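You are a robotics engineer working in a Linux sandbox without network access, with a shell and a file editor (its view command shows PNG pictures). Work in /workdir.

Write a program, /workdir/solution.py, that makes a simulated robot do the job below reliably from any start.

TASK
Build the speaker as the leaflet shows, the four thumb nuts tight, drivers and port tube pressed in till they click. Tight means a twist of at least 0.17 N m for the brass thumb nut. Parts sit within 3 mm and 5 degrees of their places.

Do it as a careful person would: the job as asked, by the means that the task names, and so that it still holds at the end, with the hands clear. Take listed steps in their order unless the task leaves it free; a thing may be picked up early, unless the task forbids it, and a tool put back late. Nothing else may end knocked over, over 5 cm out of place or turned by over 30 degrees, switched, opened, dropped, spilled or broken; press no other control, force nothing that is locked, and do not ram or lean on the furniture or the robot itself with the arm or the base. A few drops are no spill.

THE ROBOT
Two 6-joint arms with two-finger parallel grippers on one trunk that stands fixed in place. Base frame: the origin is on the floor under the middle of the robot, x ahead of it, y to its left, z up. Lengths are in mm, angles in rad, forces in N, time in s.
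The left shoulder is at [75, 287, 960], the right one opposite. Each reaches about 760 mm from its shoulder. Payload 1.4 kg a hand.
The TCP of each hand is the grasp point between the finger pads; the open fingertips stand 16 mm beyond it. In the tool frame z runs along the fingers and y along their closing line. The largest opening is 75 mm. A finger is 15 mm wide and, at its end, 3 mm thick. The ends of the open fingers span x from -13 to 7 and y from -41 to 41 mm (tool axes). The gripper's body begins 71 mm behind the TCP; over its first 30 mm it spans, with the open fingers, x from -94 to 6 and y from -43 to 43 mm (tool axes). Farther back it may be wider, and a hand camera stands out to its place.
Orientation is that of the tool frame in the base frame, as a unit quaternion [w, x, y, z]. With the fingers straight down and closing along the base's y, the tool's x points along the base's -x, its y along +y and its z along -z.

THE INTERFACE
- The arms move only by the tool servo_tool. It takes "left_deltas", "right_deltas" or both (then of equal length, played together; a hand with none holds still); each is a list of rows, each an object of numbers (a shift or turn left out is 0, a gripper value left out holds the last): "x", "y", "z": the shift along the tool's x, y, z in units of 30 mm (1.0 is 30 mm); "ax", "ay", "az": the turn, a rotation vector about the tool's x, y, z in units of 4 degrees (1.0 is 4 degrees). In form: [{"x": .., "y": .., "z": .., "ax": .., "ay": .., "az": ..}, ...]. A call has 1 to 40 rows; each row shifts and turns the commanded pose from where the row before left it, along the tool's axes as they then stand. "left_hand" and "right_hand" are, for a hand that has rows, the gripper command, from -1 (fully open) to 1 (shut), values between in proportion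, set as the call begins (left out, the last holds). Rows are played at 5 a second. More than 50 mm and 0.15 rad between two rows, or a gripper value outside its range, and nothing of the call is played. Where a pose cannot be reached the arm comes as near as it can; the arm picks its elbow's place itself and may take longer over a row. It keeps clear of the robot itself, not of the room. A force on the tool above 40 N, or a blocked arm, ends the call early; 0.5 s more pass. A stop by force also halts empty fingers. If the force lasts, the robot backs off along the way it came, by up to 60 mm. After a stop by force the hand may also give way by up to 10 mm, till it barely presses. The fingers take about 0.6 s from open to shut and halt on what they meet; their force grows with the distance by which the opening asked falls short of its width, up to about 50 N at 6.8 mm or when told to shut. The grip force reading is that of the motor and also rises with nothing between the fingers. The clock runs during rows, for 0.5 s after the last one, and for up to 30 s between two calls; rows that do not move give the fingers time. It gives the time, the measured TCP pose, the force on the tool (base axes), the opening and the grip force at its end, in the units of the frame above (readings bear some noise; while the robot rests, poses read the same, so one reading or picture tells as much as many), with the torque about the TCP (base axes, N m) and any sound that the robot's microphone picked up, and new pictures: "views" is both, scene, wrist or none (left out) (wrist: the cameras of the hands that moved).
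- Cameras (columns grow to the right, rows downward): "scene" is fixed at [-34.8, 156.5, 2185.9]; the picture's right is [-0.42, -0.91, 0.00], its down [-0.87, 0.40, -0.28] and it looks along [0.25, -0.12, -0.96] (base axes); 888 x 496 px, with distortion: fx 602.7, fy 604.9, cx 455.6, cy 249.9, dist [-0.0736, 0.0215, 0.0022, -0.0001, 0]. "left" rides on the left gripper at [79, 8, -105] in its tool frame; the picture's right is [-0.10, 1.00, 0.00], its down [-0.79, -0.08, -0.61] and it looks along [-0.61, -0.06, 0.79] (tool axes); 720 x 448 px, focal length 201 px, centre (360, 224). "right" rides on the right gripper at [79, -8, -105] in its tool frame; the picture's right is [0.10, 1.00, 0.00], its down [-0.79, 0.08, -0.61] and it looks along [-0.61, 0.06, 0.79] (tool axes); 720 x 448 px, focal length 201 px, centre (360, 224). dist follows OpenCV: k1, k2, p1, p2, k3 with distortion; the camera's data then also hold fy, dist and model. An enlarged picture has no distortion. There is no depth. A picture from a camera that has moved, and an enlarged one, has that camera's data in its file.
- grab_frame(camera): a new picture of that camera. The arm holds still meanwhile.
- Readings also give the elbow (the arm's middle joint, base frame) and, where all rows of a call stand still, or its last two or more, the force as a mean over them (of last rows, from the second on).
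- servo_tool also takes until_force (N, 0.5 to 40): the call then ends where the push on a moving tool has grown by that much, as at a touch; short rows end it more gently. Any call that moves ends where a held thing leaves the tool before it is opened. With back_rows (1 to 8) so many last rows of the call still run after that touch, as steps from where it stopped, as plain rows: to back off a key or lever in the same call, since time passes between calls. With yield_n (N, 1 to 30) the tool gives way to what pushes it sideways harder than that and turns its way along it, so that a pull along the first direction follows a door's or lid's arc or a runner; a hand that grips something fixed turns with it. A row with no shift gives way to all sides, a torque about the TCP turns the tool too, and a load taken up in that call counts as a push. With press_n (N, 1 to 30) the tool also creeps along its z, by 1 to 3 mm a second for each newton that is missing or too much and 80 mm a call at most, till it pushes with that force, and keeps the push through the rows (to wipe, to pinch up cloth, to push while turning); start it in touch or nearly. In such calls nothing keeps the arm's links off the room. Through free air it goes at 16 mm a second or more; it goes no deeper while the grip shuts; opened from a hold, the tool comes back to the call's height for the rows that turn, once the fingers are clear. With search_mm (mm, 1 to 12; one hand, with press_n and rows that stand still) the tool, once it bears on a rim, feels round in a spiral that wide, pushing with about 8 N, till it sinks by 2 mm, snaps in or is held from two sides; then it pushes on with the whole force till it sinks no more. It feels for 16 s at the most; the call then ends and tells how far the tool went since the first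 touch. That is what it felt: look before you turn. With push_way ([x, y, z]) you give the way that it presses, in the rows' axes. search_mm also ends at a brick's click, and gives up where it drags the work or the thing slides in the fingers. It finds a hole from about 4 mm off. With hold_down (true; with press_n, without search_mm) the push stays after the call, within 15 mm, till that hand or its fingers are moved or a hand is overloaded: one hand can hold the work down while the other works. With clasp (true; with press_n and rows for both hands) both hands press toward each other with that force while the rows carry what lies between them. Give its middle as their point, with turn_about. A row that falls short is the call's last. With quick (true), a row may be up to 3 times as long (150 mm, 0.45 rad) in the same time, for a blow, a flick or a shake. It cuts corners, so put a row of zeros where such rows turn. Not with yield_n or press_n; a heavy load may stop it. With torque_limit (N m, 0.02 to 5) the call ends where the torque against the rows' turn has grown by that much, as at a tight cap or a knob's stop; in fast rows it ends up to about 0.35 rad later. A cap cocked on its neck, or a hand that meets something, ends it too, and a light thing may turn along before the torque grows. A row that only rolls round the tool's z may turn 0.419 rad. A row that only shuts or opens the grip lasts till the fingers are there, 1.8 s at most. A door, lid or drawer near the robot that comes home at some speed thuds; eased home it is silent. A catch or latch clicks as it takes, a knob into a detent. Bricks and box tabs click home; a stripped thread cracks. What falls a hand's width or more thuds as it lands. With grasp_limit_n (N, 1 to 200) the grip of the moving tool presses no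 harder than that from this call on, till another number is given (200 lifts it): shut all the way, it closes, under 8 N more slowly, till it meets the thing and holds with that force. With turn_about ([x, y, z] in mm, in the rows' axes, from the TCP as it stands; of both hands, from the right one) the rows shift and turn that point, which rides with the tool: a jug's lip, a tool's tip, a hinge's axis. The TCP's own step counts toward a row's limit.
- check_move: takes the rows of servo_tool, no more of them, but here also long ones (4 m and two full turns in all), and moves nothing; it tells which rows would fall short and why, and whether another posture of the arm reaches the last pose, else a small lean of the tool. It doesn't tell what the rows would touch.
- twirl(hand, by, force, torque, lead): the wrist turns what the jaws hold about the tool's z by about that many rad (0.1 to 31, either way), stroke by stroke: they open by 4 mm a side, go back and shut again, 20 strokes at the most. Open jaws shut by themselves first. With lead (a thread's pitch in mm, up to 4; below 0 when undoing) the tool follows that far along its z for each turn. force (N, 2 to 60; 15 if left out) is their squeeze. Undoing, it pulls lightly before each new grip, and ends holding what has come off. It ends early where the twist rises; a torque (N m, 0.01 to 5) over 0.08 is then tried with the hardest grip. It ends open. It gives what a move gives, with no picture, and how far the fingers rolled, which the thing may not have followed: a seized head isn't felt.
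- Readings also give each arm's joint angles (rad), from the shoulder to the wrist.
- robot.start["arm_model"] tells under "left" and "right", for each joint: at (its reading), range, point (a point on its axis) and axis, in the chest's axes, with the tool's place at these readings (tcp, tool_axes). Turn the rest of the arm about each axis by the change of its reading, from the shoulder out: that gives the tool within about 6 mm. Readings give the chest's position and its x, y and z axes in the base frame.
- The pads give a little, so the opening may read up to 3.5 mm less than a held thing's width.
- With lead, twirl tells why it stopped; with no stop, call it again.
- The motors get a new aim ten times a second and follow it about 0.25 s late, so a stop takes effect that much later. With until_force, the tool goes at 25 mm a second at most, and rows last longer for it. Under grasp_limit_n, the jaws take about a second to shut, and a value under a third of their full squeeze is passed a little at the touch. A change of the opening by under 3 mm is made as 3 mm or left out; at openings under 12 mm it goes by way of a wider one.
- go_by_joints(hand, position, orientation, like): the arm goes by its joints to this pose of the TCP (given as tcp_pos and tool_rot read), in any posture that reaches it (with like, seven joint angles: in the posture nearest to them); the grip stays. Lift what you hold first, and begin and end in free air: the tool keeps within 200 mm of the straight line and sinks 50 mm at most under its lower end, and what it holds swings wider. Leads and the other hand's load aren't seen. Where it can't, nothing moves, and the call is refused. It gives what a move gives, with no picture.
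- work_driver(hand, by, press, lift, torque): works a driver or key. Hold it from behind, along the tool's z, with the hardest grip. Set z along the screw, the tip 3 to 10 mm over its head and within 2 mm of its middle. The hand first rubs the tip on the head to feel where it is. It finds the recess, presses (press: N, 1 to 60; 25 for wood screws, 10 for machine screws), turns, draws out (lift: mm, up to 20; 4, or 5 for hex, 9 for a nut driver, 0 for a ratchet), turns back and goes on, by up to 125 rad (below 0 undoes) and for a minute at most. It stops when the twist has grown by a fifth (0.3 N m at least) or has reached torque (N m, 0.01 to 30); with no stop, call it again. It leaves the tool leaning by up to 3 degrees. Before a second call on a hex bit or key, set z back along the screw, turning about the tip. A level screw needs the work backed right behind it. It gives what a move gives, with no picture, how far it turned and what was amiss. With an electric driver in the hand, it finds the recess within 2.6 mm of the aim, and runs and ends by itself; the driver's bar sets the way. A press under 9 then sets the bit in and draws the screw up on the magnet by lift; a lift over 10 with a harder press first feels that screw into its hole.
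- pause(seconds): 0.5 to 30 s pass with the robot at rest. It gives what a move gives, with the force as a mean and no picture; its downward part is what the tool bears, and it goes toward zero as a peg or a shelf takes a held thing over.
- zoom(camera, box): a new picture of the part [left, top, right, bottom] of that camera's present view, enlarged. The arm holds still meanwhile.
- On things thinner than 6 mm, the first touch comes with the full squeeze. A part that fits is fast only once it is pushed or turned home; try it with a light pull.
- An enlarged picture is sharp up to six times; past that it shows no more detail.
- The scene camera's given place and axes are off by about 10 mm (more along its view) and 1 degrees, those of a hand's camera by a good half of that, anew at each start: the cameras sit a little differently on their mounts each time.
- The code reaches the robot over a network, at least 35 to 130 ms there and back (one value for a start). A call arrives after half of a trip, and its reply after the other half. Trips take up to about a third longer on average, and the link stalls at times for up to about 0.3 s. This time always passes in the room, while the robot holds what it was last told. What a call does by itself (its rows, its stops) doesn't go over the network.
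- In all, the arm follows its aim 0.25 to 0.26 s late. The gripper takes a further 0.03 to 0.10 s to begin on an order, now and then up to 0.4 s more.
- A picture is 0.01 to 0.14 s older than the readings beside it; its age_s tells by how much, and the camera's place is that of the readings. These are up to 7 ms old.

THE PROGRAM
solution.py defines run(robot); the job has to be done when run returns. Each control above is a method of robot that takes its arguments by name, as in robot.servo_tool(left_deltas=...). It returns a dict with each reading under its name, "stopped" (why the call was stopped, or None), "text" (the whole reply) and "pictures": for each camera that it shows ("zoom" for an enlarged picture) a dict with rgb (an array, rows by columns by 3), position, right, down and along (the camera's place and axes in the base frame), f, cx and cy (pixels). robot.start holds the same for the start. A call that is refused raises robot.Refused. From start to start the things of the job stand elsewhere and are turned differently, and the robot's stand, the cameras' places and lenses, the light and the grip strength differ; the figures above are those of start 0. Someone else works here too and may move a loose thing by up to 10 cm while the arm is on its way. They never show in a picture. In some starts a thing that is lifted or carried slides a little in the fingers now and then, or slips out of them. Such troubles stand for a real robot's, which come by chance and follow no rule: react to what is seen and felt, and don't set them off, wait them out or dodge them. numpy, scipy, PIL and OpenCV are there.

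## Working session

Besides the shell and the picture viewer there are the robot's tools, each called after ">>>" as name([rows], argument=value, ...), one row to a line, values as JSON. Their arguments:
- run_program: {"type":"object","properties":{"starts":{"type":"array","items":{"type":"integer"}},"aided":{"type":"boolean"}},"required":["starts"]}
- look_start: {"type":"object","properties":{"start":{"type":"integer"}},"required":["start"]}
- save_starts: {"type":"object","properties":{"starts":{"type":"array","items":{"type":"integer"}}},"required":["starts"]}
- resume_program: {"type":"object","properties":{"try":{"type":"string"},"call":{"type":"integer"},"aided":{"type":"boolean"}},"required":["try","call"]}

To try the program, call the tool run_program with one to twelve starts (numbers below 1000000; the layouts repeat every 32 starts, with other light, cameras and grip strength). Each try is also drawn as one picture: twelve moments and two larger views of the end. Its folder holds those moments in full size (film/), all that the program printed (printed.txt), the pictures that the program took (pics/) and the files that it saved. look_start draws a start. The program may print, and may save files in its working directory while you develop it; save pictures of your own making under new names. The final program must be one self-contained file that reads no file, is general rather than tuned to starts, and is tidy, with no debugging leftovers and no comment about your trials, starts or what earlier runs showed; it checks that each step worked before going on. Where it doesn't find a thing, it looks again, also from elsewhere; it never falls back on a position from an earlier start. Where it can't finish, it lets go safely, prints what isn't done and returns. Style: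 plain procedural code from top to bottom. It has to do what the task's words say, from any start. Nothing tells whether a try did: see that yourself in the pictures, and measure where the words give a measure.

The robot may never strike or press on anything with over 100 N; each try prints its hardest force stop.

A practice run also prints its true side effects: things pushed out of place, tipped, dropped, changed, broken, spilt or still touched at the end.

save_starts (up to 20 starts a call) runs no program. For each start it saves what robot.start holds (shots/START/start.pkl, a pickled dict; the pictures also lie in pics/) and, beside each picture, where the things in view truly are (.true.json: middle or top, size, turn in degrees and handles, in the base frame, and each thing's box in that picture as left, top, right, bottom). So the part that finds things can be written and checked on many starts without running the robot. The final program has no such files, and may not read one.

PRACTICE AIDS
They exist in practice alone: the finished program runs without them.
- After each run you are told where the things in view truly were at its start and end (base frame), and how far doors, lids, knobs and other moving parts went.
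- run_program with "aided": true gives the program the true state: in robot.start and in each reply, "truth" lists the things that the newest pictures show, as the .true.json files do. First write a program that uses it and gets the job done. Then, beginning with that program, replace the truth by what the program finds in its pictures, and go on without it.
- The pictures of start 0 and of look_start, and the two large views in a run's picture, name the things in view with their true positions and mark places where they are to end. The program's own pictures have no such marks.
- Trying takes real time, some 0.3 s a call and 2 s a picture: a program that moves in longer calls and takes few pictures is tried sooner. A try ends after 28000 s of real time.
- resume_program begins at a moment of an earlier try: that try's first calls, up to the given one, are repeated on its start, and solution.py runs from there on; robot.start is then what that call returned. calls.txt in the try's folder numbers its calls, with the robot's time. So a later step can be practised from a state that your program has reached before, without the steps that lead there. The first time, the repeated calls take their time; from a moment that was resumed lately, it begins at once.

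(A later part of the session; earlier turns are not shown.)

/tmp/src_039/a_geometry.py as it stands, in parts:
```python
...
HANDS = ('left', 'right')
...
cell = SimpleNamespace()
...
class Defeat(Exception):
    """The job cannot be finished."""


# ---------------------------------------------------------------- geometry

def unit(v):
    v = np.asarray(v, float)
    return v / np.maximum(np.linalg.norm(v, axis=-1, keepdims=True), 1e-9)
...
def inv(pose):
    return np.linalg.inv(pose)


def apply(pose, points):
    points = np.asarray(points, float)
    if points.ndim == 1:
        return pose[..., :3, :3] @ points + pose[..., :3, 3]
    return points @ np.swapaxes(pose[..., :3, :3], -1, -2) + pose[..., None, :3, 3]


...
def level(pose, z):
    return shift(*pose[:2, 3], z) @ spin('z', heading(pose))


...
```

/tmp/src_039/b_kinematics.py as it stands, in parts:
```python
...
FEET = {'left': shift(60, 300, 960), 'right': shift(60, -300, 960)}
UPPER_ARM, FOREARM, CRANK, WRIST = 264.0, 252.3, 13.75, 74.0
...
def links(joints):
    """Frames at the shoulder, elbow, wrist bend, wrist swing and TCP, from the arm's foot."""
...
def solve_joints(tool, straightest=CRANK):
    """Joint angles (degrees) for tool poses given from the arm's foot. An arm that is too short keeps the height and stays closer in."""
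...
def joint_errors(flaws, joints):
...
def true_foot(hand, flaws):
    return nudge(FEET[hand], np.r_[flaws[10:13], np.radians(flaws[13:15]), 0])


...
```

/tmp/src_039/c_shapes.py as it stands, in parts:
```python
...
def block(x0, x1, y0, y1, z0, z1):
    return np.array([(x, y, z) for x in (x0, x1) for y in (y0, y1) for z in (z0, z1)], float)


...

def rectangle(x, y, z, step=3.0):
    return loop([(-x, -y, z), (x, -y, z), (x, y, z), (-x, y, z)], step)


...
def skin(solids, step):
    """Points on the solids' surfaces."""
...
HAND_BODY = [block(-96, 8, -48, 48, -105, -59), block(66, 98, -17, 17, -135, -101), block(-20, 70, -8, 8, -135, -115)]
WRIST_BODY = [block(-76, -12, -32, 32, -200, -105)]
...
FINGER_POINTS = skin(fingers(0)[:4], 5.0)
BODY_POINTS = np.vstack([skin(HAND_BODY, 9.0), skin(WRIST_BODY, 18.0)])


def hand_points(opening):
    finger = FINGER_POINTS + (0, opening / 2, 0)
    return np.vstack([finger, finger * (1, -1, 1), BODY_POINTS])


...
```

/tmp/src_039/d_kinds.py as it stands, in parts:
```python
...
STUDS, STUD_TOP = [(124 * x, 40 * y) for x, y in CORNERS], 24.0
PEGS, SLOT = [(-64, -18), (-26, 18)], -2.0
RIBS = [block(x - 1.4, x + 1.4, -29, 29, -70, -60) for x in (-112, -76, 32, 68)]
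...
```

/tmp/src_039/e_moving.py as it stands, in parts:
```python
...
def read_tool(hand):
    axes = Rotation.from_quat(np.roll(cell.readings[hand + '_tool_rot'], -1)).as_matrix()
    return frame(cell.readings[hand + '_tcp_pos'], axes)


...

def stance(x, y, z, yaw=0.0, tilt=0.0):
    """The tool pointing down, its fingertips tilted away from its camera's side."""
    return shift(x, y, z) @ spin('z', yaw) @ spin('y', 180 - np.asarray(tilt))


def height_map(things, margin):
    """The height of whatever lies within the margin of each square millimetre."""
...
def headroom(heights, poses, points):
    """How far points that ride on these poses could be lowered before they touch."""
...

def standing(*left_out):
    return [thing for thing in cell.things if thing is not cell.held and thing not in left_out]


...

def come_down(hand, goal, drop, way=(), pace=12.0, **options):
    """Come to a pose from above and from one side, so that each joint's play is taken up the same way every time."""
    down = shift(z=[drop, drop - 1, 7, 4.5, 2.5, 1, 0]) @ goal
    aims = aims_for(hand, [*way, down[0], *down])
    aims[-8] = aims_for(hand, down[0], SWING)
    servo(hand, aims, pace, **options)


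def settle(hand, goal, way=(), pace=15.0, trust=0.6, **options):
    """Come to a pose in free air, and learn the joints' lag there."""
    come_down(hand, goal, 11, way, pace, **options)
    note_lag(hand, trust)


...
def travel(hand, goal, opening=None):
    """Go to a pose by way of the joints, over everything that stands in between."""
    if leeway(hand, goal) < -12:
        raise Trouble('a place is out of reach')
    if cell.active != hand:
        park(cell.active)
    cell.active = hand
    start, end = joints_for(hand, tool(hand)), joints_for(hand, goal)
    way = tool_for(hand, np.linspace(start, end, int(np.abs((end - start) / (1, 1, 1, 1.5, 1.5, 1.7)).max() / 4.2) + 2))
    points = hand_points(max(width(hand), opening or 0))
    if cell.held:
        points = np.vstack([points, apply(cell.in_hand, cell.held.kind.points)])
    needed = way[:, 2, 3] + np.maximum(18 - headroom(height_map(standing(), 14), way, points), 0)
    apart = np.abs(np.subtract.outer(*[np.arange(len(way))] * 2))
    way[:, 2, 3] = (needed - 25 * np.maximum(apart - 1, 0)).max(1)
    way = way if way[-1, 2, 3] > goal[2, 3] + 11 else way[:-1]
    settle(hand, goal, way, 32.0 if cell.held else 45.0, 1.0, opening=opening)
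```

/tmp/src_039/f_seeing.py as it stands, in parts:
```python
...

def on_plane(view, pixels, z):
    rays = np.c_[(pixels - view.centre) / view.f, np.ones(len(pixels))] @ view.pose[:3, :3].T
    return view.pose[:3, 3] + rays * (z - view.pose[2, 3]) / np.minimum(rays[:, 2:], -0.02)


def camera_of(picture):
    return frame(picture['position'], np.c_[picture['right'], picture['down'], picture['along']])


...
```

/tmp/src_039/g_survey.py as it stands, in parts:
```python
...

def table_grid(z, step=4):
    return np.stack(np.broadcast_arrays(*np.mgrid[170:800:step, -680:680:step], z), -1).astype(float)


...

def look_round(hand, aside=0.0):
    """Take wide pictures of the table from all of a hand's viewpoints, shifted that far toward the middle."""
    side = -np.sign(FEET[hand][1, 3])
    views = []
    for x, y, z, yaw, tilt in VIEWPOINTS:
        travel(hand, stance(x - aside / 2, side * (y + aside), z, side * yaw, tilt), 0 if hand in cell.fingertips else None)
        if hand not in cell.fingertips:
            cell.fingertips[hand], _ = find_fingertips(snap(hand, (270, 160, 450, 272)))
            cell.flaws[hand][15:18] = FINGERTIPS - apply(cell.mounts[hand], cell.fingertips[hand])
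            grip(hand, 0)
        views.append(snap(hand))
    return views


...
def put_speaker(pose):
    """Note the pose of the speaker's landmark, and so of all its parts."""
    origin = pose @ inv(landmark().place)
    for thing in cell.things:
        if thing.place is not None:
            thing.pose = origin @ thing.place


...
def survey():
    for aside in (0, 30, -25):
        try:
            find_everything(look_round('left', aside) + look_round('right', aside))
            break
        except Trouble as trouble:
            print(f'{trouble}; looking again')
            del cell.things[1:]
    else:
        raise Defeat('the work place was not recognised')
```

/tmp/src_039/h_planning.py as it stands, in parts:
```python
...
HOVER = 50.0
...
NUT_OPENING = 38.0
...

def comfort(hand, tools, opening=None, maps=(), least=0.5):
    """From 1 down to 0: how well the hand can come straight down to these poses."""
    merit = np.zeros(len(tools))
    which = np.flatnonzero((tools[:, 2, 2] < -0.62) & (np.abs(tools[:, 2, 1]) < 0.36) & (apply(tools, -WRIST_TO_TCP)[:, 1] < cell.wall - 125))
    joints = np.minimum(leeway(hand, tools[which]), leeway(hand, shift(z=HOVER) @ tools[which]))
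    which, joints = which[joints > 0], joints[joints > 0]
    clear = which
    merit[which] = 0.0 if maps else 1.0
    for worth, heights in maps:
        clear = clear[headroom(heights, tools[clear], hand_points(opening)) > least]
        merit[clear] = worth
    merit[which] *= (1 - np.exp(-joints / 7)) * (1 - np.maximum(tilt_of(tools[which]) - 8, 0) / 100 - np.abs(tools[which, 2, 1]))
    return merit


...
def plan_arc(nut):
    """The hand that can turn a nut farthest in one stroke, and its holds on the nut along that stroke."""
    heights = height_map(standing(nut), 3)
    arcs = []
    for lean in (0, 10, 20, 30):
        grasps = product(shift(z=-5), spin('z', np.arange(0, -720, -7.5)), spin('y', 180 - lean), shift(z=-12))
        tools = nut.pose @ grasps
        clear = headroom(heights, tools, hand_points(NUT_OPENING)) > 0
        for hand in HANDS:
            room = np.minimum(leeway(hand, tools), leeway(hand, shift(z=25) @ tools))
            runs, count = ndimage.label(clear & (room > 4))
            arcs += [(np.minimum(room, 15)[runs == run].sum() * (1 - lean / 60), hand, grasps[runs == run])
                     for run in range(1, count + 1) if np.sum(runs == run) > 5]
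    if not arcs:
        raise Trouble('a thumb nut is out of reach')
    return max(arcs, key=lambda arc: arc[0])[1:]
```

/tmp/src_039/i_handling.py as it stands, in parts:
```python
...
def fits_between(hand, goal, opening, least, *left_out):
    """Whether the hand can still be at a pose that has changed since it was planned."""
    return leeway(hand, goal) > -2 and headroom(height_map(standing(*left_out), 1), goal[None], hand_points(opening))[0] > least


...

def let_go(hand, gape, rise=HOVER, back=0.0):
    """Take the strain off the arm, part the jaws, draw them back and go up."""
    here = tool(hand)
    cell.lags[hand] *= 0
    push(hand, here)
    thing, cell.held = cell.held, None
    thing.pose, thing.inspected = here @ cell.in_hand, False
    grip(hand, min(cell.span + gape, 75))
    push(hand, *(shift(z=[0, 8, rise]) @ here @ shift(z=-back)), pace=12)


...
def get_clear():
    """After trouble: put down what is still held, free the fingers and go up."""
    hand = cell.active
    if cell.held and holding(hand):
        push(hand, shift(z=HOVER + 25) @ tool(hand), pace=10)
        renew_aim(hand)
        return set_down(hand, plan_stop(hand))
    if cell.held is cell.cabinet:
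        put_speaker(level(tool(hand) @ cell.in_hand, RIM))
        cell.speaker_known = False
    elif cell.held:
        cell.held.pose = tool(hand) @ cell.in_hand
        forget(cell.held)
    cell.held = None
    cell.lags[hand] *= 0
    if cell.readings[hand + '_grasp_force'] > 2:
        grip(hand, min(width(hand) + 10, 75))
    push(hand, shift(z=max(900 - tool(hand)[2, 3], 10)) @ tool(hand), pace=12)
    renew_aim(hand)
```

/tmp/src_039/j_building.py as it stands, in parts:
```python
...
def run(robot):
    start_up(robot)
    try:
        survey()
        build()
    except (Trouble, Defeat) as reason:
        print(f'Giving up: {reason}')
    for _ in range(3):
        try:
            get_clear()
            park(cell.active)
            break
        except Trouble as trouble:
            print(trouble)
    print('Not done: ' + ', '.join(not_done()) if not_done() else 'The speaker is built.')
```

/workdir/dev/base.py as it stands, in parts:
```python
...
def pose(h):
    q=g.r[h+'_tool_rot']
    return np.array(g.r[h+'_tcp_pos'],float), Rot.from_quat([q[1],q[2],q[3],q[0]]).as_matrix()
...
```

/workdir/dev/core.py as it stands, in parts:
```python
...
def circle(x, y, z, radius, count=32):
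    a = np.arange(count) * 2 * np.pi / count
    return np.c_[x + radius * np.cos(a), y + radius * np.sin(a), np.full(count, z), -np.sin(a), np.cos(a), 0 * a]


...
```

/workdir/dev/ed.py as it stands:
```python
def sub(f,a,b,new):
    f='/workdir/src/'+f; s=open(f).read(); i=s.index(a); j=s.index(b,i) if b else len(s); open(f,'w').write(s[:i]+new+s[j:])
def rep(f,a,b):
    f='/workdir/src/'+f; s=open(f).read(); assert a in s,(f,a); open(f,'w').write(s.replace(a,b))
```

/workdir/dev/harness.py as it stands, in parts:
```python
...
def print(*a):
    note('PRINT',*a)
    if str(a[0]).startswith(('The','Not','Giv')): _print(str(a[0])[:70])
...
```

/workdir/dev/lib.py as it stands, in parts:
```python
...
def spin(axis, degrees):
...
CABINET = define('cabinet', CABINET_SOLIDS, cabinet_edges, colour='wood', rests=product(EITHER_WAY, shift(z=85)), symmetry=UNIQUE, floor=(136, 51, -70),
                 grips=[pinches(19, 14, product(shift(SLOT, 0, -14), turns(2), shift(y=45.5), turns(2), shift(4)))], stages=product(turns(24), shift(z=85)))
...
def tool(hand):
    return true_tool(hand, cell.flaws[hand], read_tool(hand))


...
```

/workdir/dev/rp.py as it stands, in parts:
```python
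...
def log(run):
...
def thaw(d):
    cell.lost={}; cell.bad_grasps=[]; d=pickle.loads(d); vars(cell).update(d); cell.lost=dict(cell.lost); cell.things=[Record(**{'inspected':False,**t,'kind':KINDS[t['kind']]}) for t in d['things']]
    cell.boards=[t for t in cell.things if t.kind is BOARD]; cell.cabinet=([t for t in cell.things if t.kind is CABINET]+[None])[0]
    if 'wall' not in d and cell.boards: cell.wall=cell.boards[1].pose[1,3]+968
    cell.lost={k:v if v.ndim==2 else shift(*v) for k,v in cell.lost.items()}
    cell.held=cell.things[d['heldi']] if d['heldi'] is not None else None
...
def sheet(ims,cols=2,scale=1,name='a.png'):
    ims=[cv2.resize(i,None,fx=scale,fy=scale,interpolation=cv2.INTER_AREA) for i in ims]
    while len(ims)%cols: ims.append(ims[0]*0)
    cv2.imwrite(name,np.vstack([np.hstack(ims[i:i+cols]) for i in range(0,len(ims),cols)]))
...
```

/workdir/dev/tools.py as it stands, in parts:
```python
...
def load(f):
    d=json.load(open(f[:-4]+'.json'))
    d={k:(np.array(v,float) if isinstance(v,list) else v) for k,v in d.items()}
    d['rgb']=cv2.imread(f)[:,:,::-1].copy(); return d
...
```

View /workdir/dev/a.png

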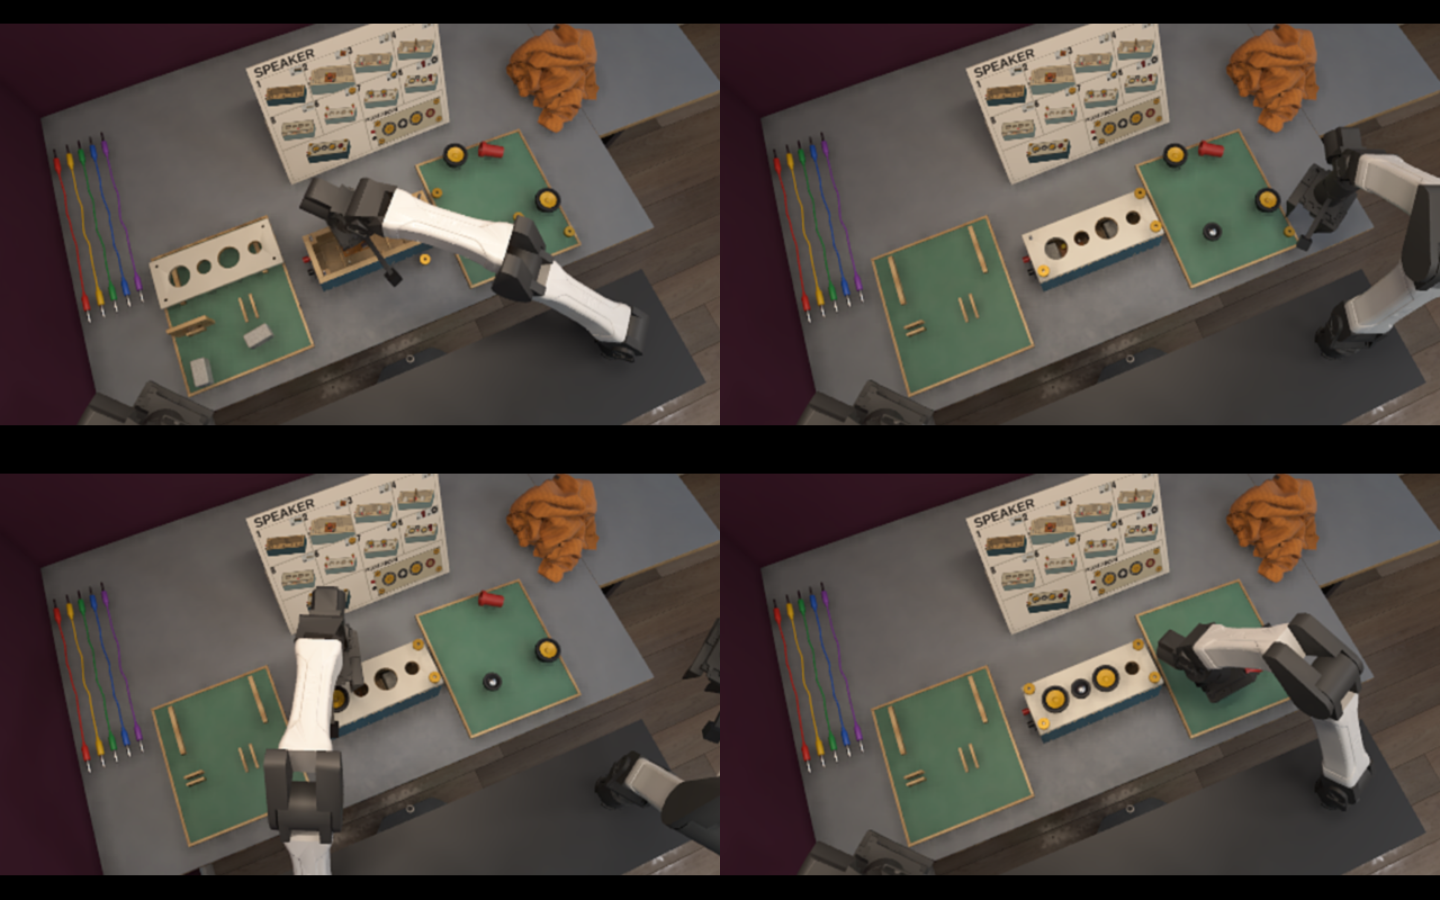

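```bash
cd /workdir/dev; cat > t1.py <<'EOF'
from rp import *
import json
ims=[]
for run in ('039_start109','039_start106','039_start110','039_start112'):
    L,E=log(run); thaw(E[5]['world']); st=L[0]
    p=st['pics']['scene']; im=cv2.imread(f'/workdir/runs/{run}/pics/000_scene.png'); k=3
    im=cv2.resize(im,None,fx=k,fy=k,interpolation=cv2.INTER_CUBIC)
    cell.readings=st['state']; cam=camera_of(p); K=np.array([[p['f'],0,p['cx']],[0,p.get('fy',p['f']),p['cy']],[0,0,1.]])
    def proj(P): return cv2.projectPoints(apply(inv(cam),P),np.zeros(3),np.zeros(3),K,np.array(p.get('dist',[0]*5),float))[0][:,0]*k
    for h in HANDS:
        fl=E[-1]['flaws'][h]; j=solve_joints(inv(FEET[h])@read_tool(h)); fr=[true_foot(h,fl)@f for f in links(j+joint_errors(fl,j))]
        for f in fr: cv2.circle(im,tuple(int(c) for c in proj(f[None,:3,3])[0]),4,(0,0,255),-1)
        for sol,f,col in ((block(-100,0,-30,30,44,104),fr[2],(0,255,0)),(HAND_BODY[1],fr[4],(255,255,0))):
            cv2.polylines(im,[cv2.convexHull(np.int32(proj(apply(f,sol))))],True,col,1)
        c=proj(fr[3][None,:3,3])[0].astype(int); pad=cv2.copyMakeBorder(im,300,300,300,300,0)
        ims.append((pad[c[1]+120:c[1]+480,c[0]+120:c[0]+480]/255.)**.6*255)
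sheet([i.astype('uint8') for i in ims],4)
EOF
python3 t1.py
```

```text
(no output)
```

View /workdir/dev/a.png

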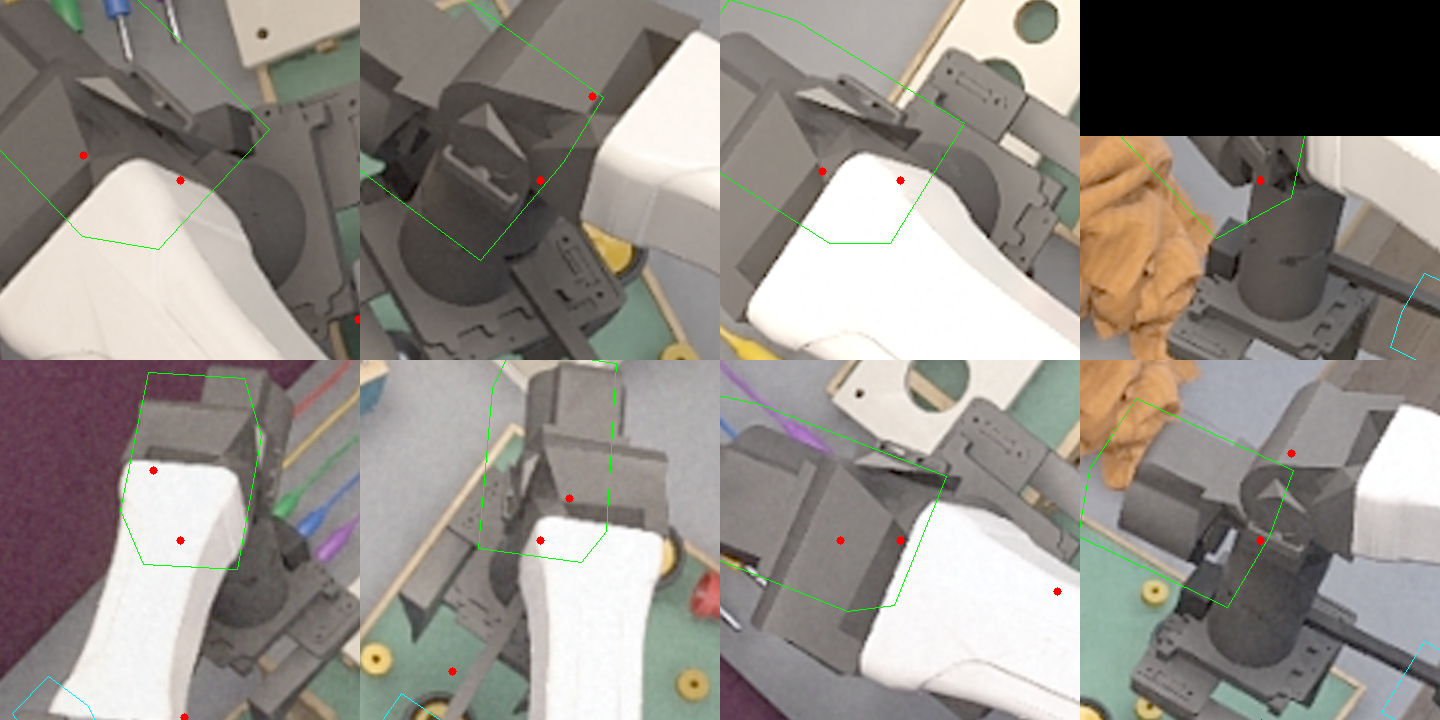

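```bash
cd /workdir/dev; cat > t1.py <<'EOF'
from rp import *
import os,sys
MP=skin([block(-95,0,-30,30,44,104)],14.0); print(len(MP))
for d in sorted(glob.glob('/workdir/runs/03[89]*')):
    run=os.path.basename(d); L=pickle.load(open(d+'/log.pkl','rb')); worst=[]; H=None; key=None
    for i,e in enumerate(L):
        if e.get('world'): W=e['world']; fresh=True
        if e['name']!='servo_tool' or i<45: continue
        h='left' if 'left_deltas' in e['kw'] else 'right'
        cell.readings=e['state']; fl=e['flaws'][h]; j=solve_joints(inv(FEET[h])@read_tool(h)); B=true_foot(h,fl)@links(j+joint_errors(fl,j))[2]
        P=apply(B,MP)
        if P[:,2].min()>880 and P[:,0].max()<600: continue
        if fresh: thaw(W); H=height_map(standing(),4); fresh=False
        r=headroom(H,B[None],MP)[0]; worst.append((round(float(r)),i,B[:3,3].round().tolist()))
    print(run,sorted(worst)[:3],flush=True)
EOF
python3 t1.py
```

```text
146
038_start100 [(60, 607, [367.0, -458.0, 944.0]), (60, 608, [367.0, -458.0, 943.0]), (103, 171, [304.0, -206.0, 983.0])]
038_start101 [(102, 262, [195.0, -577.0, 962.0]), (102, 263, [194.0, -577.0, 963.0]), (102, 264, [194.0, -577.0, 963.0])]
038_start102 [(97, 395, [385.0, -531.0, 964.0]), (97, 396, [385.0, -531.0, 964.0]), (97, 731, [343.0, -234.0, 970.0])]
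038_start103 [(75, 573, [417.0, -201.0, 945.0]), (78, 572, [417.0, -201.0, 947.0]), (117, 569, [424.0, -205.0, 998.0])]
038_start104 [(23, 63, [310.0, 62.0, 985.0]), (23, 64, [310.0, 62.0, 986.0]), (23, 65, [310.0, 62.0, 985.0])]
038_start105 [(114, 537, [263.0, -572.0, 971.0]), (114, 538, [264.0, -571.0, 972.0]), (114, 539, [265.0, -571.0, 971.0])]
038_start96 [(79, 713, [283.0, -112.0, 949.0]), (80, 712, [282.0, -111.0, 950.0]), (103, 284, [305.0, -56.0, 984.0])]
038_start97 [(86, 551, [368.0, -372.0, 957.0]), (86, 552, [368.0, -372.0, 957.0]), (87, 547, [369.0, -371.0, 989.0])]
038_start98 [(12, 845, [262.0, -102.0, 972.0]), (19, 847, [265.0, -102.0, 964.0]), (20, 846, [264.0, -101.0, 963.0])]
038_start99 [(95, 653, [335.0, -442.0, 967.0]), (95, 654, [335.0, -442.0, 967.0]), (96, 652, [333.0, -446.0, 968.0])]
039_start106 [(22, 622, [301.0, -247.0, 941.0]), (34, 269, [264.0, -149.0, 971.0]), (35, 268, [264.0, -148.0, 972.0])]
039_start107 [(109, 781, [380.0, -425.0, 970.0]), (109, 782, [380.0, -424.0, 970.0]), (111, 413, [543.0, -329.0, 988.0])]
039_start108 [(72, 679, [354.0, -282.0, 953.0]), (73, 677, [354.0, -282.0, 954.0]), (73, 678, [354.0, -282.0, 954.0])]
039_start109 [(-24, 709, [368.0, -136.0, 959.0]), (-20, 738, [376.0, -127.0, 964.0]), (11, 735, [380.0, -128.0, 996.0])]
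039_start110 [(88, 712, [393.0, -172.0, 954.0]), (90, 711, [394.0, -172.0, 955.0]), (92, 710, [399.0, -172.0, 958.0])]
039_start111 [(-17, 341, [419.0, 259.0, 966.0]), (-17, 342, [419.0, 259.0, 966.0]), (-17, 343, [419.0, 259.0, 966.0])]
039_start112 [(105, 552, [331.0, -523.0, 965.0]), (106, 550, [331.0, -523.0, 967.0]), (106, 551, [331.0, -523.0, 966.0])]
039_start113 [(96, 634, [318.0, -423.0, 966.0]), (97, 632, [318.0, -424.0, 967.0]), (97, 633, [318.0, -423.0, 967.0])]
039_start114 [(114, 747, [375.0, -418.0, 972.0]), (114, 748, [375.0, -419.0, 972.0]), (114, 749, [375.0, -418.0, 972.0])]
039_start115 [(72, 644, [403.0, -489.0, 946.0]), (72, 645, [403.0, -489.0, 946.0]), (99, 213, [514.0, -120.0, 979.0])]
039_start116 [(35, 249, [288.0, -174.0, 991.0]), (36, 248, [289.0, -174.0, 992.0]), (52, 299, [273.0, -615.0, 932.0])]
```

```bash
cd /workdir/dev; cat ed.py; cat > t2.py <<'EOF'
from ed import *
import re
def r(f,a,b):
    p='/workdir/src/'+f; s=open(p).read(); assert s.count(a)==1,(f,a,s.count(a)); open(p,'w').write(s.replace(a,b))
r('c_shapes.py',"""skin(WRIST_BODY, 18.0)])
""","""skin(WRIST_BODY, 18.0)])
MOTOR_POINTS = skin([block(-92, -20, -29, 29, WRIST - 29, WRIST + 29)], 14.0)
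""")
r('e_moving.py','''def standing(''','''def arm_room(hand, heights, tools, points):
    """The headroom of points that ride on the tool, and of the motor that stands out from the wrist's bend."""
    bends = FEET[hand] @ links(solve_joints(inv(FEET[hand]) @ tools))[2]
    return np.minimum(headroom(heights, tools, points), headroom(heights, bends, MOTOR_POINTS))


def standing(''')
r('e_moving.py','18 - headroom(height_map(standing(), 14), way, points)','18 - arm_room(hand, height_map(standing(), 14), way, points)')
r('h_planning.py','clear[headroom(heights, tools[clear], hand_points(opening)) > least]','clear[arm_room(hand, heights, tools[clear], hand_points(opening)) > least]')
r('h_planning.py','''        clear = headroom(heights, tools, hand_points(NUT_OPENING)) > 0
        for hand in HANDS:
''','''        for hand in HANDS:
            clear = arm_room(hand, heights, tools, hand_points(NUT_OPENING)) > 0
''')
r('i_handling.py','headroom(height_map(standing(*left_out), 1), goal[None], hand_points(opening))[0]','arm_room(hand, height_map(standing(*left_out), 1), goal[None], hand_points(opening))[0]')
r('f_seeing.py','''def on_plane(view, pixels, z):
    rays = np.c_[(pixels - view.centre) / view.f, np.ones(len(pixels))] @ view.pose[:3, :3].T
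    return view.pose[:3, 3] + rays * (z - view.pose[2, 3]) / np.minimum(rays[:, 2:], -0.02)


''','')
EOF
python3 t2.py; cd ..; python3 -c "import numpy as np; print(np.__version__, np.linalg.LinAlgError.__mro__)"; python3 --version; cat dev/build.sh; grep -l Traceback runs/*/note.txt | tail; which pyflakes pylint flake8 ruff
```

```text
def sub(f,a,b,new):
    f='/workdir/src/'+f; s=open(f).read(); i=s.index(a); j=s.index(b,i) if b else len(s); open(f,'w').write(s[:i]+new+s[j:])
def rep(f,a,b):
    f='/workdir/src/'+f; s=open(f).read(); assert a in s,(f,a); open(f,'w').write(s.replace(a,b))
2.3.5 (<class 'numpy.linalg.LinAlgError'>, <class 'ValueError'>, <class 'Exception'>, <class 'BaseException'>, <class 'object'>)
Python 3.13.15
#!/bin/bash
# build.sh [x.py] : with an argument, a dev build (harness + experiment); without, the final program
cd /workdir; cat src/[a-z]_*.py > dev/lib.py
if [ -n "$1" ]; then cat dev/lib.py dev/harness.py "$@" > solution.py; else cp dev/lib.py solution.py; fi
python3 -m py_compile solution.py
runs/034_start65/note.txt
runs/034_start79/note.txt
runs/034_start87/note.txtwhich: no pyflakes in (/usr/local/sbin:/usr/local/bin:/usr/sbin:/usr/bin:/sbin:/bin)
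which: no pylint in (/usr/local/sbin:/usr/local/bin:/usr/sbin:/usr/bin:/sbin:/bin)
which: no flake8 in (/usr/local/sbin:/usr/local/bin:/usr/sbin:/usr/bin:/sbin:/bin)
which: no ruff in (/usr/local/sbin:/usr/local/bin:/usr/sbin:/usr/bin:/sbin:/bin)
```

```bash
cd /workdir/dev; cat > t2.py <<'EOF'
from ed import *
rep('i_handling.py','''    if cell.held is cell.cabinet:
        put_speaker(level(tool(hand)''','''    if cell.held and cell.held.kind is CABINET:
        put_speaker(level(tool(hand)''')
rep('j_building.py','''        except Trouble as trouble:
            print(f'{trouble}; trying again')''','''        except SETBACKS as trouble:
            print(f'{trouble}; trying again')''')
rep('g_survey.py','''        except Trouble as trouble:
            print(f'{trouble}; looking again')''','''        except SETBACKS as trouble:
            print(f'{trouble}; looking again')''')
rep('j_building.py','except (Trouble, Defeat) as reason:','except (Defeat, *SETBACKS) as reason:')
rep('j_building.py','''        except Trouble as trouble:
            print(trouble)''','''        except SETBACKS as trouble:
            print(trouble)''')
rep('a_geometry.py','''    """The job cannot be finished."""

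''','''    """The job cannot be finished."""


# A fit or a plan that has nothing to go on ends in one of the standard errors.
SETBACKS = (Trouble, ValueError, IndexError, cv2.error)

''')
EOF
python3 t2.py; cat > lint.py <<'EOF'
import ast,re,collections
s=open('/workdir/dev/lib.py').read(); t=ast.parse(s)
loads=collections.Counter(n.id for n in ast.walk(t) if isinstance(n,ast.Name) and isinstance(n.ctx,ast.Load))
for n in t.body:
    names=[n.name] if isinstance(n,(ast.FunctionDef,ast.ClassDef)) else [a.asname or a.name for a in n.names] if isinstance(n,(ast.Import,ast.ImportFrom)) else [m.id for m in ast.walk(n) if isinstance(m,ast.Name) and isinstance(m.ctx,ast.Store)]
    for k in names:
        if not loads[k]: print('unused',k)
for f in ast.walk(t):
    if isinstance(f,ast.FunctionDef):
        L={n.id for n in ast.walk(f) if isinstance(n,ast.Name) and isinstance(n.ctx,ast.Load)}
        S={n.id for n in ast.walk(f) if isinstance(n,ast.Name) and isinstance(n.ctx,ast.Store)}|{a.arg for a in f.args.args}
        u=[k for k in S-L if k not in('_','up','eye')]
        if u: print(f.name,'unused locals',u)
        # defaults never overridden
        calls=[c for c in ast.walk(t) if isinstance(c,ast.Call) and isinstance(c.func,ast.Name) and c.func.id==f.name]
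        A=f.args.args
        for k in range(len(A)-len(f.args.defaults),len(A)):
            given=[len(c.args)>k or any(isinstance(a,ast.Starred) for a in c.args) or any(w.arg in(A[k].arg,None) for w in c.keywords) for c in calls]
            if calls and not any(given): print(f.name,'never given',A[k].arg)
            if calls and all(given): print(f.name,'always given',A[k].arg)
attrs=collections.defaultdict(set)
for n in ast.walk(t):
    if isinstance(n,ast.Attribute): attrs[n.attr].add(type(n.ctx).__name__)
print('stored only',[k for k,v in attrs.items() if v=={'Store'}])
print('max len',max(map(len,s.split('\n'))),'over 140:',sum(len(l)>140 for l in s.split('\n')),'lines',s.count('\n'))
EOF
./build.sh dev/x0.py && python3 lint.py
```

```text
unused PEGS
rectangle always given step
stance always given yaw
stance always given tilt
come_down always given pace
table_grid never given step
look_round always given aside
comfort always given opening
comfort always given maps
let_go always given rise
stored only []
max len 166 over 140: 18 lines 1946
```

```bash
cd /workdir/dev; cat > t2.py <<'EOF'
from ed import *
rep('d_kinds.py','PEGS, SLOT = [(-64, -18), (-26, 18)], -2.0','SLOT = -2.0')
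rep('c_shapes.py','def rectangle(x, y, z, step=3.0):','def rectangle(x, y, z, step):')
rep('e_moving.py','def stance(x, y, z, yaw=0.0, tilt=0.0):','def stance(x, y, z, yaw, tilt):')
rep('e_moving.py',"spin('y', 180 - np.asarray(tilt))","spin('y', 180 - tilt)")
rep('e_moving.py','def come_down(hand, goal, drop, way=(), pace=12.0, **options):','def come_down(hand, goal, drop, pace, way=(), **options):')
rep('e_moving.py','come_down(hand, goal, 11, way, pace, **options)','come_down(hand, goal, 11, pace, way, **options)')
rep('g_survey.py','def table_grid(z, step=4):\n    return np.stack(np.broadcast_arrays(*np.mgrid[170:800:step, -680:680:step], z)','def table_grid(z):\n    return np.stack(np.broadcast_arrays(*np.mgrid[170:800:4, -680:680:4], z)')
rep('g_survey.py','def look_round(hand, aside=0.0):','def look_round(hand, aside):')
rep('h_planning.py','def comfort(hand, tools, opening=None, maps=(), least=0.5):','def comfort(hand, tools, opening, maps, least=0.5):')
rep('i_handling.py','def let_go(hand, gape, rise=HOVER, back=0.0):','def let_go(hand, gape, rise, back=0.0):')
EOF
python3 t2.py; ./build.sh dev/x0.py && python3 lint.py; grep -n "come_down(" lib.py
```

```text
stored only []
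max len 166 over 140: 18 lines 1946
655:def come_down(hand, goal, drop, pace, way=(), **options):
665:    come_down(hand, goal, 11, pace, way, **options)
1576:    come_down(hand, goal, HOVER - 8, pace=9)
```

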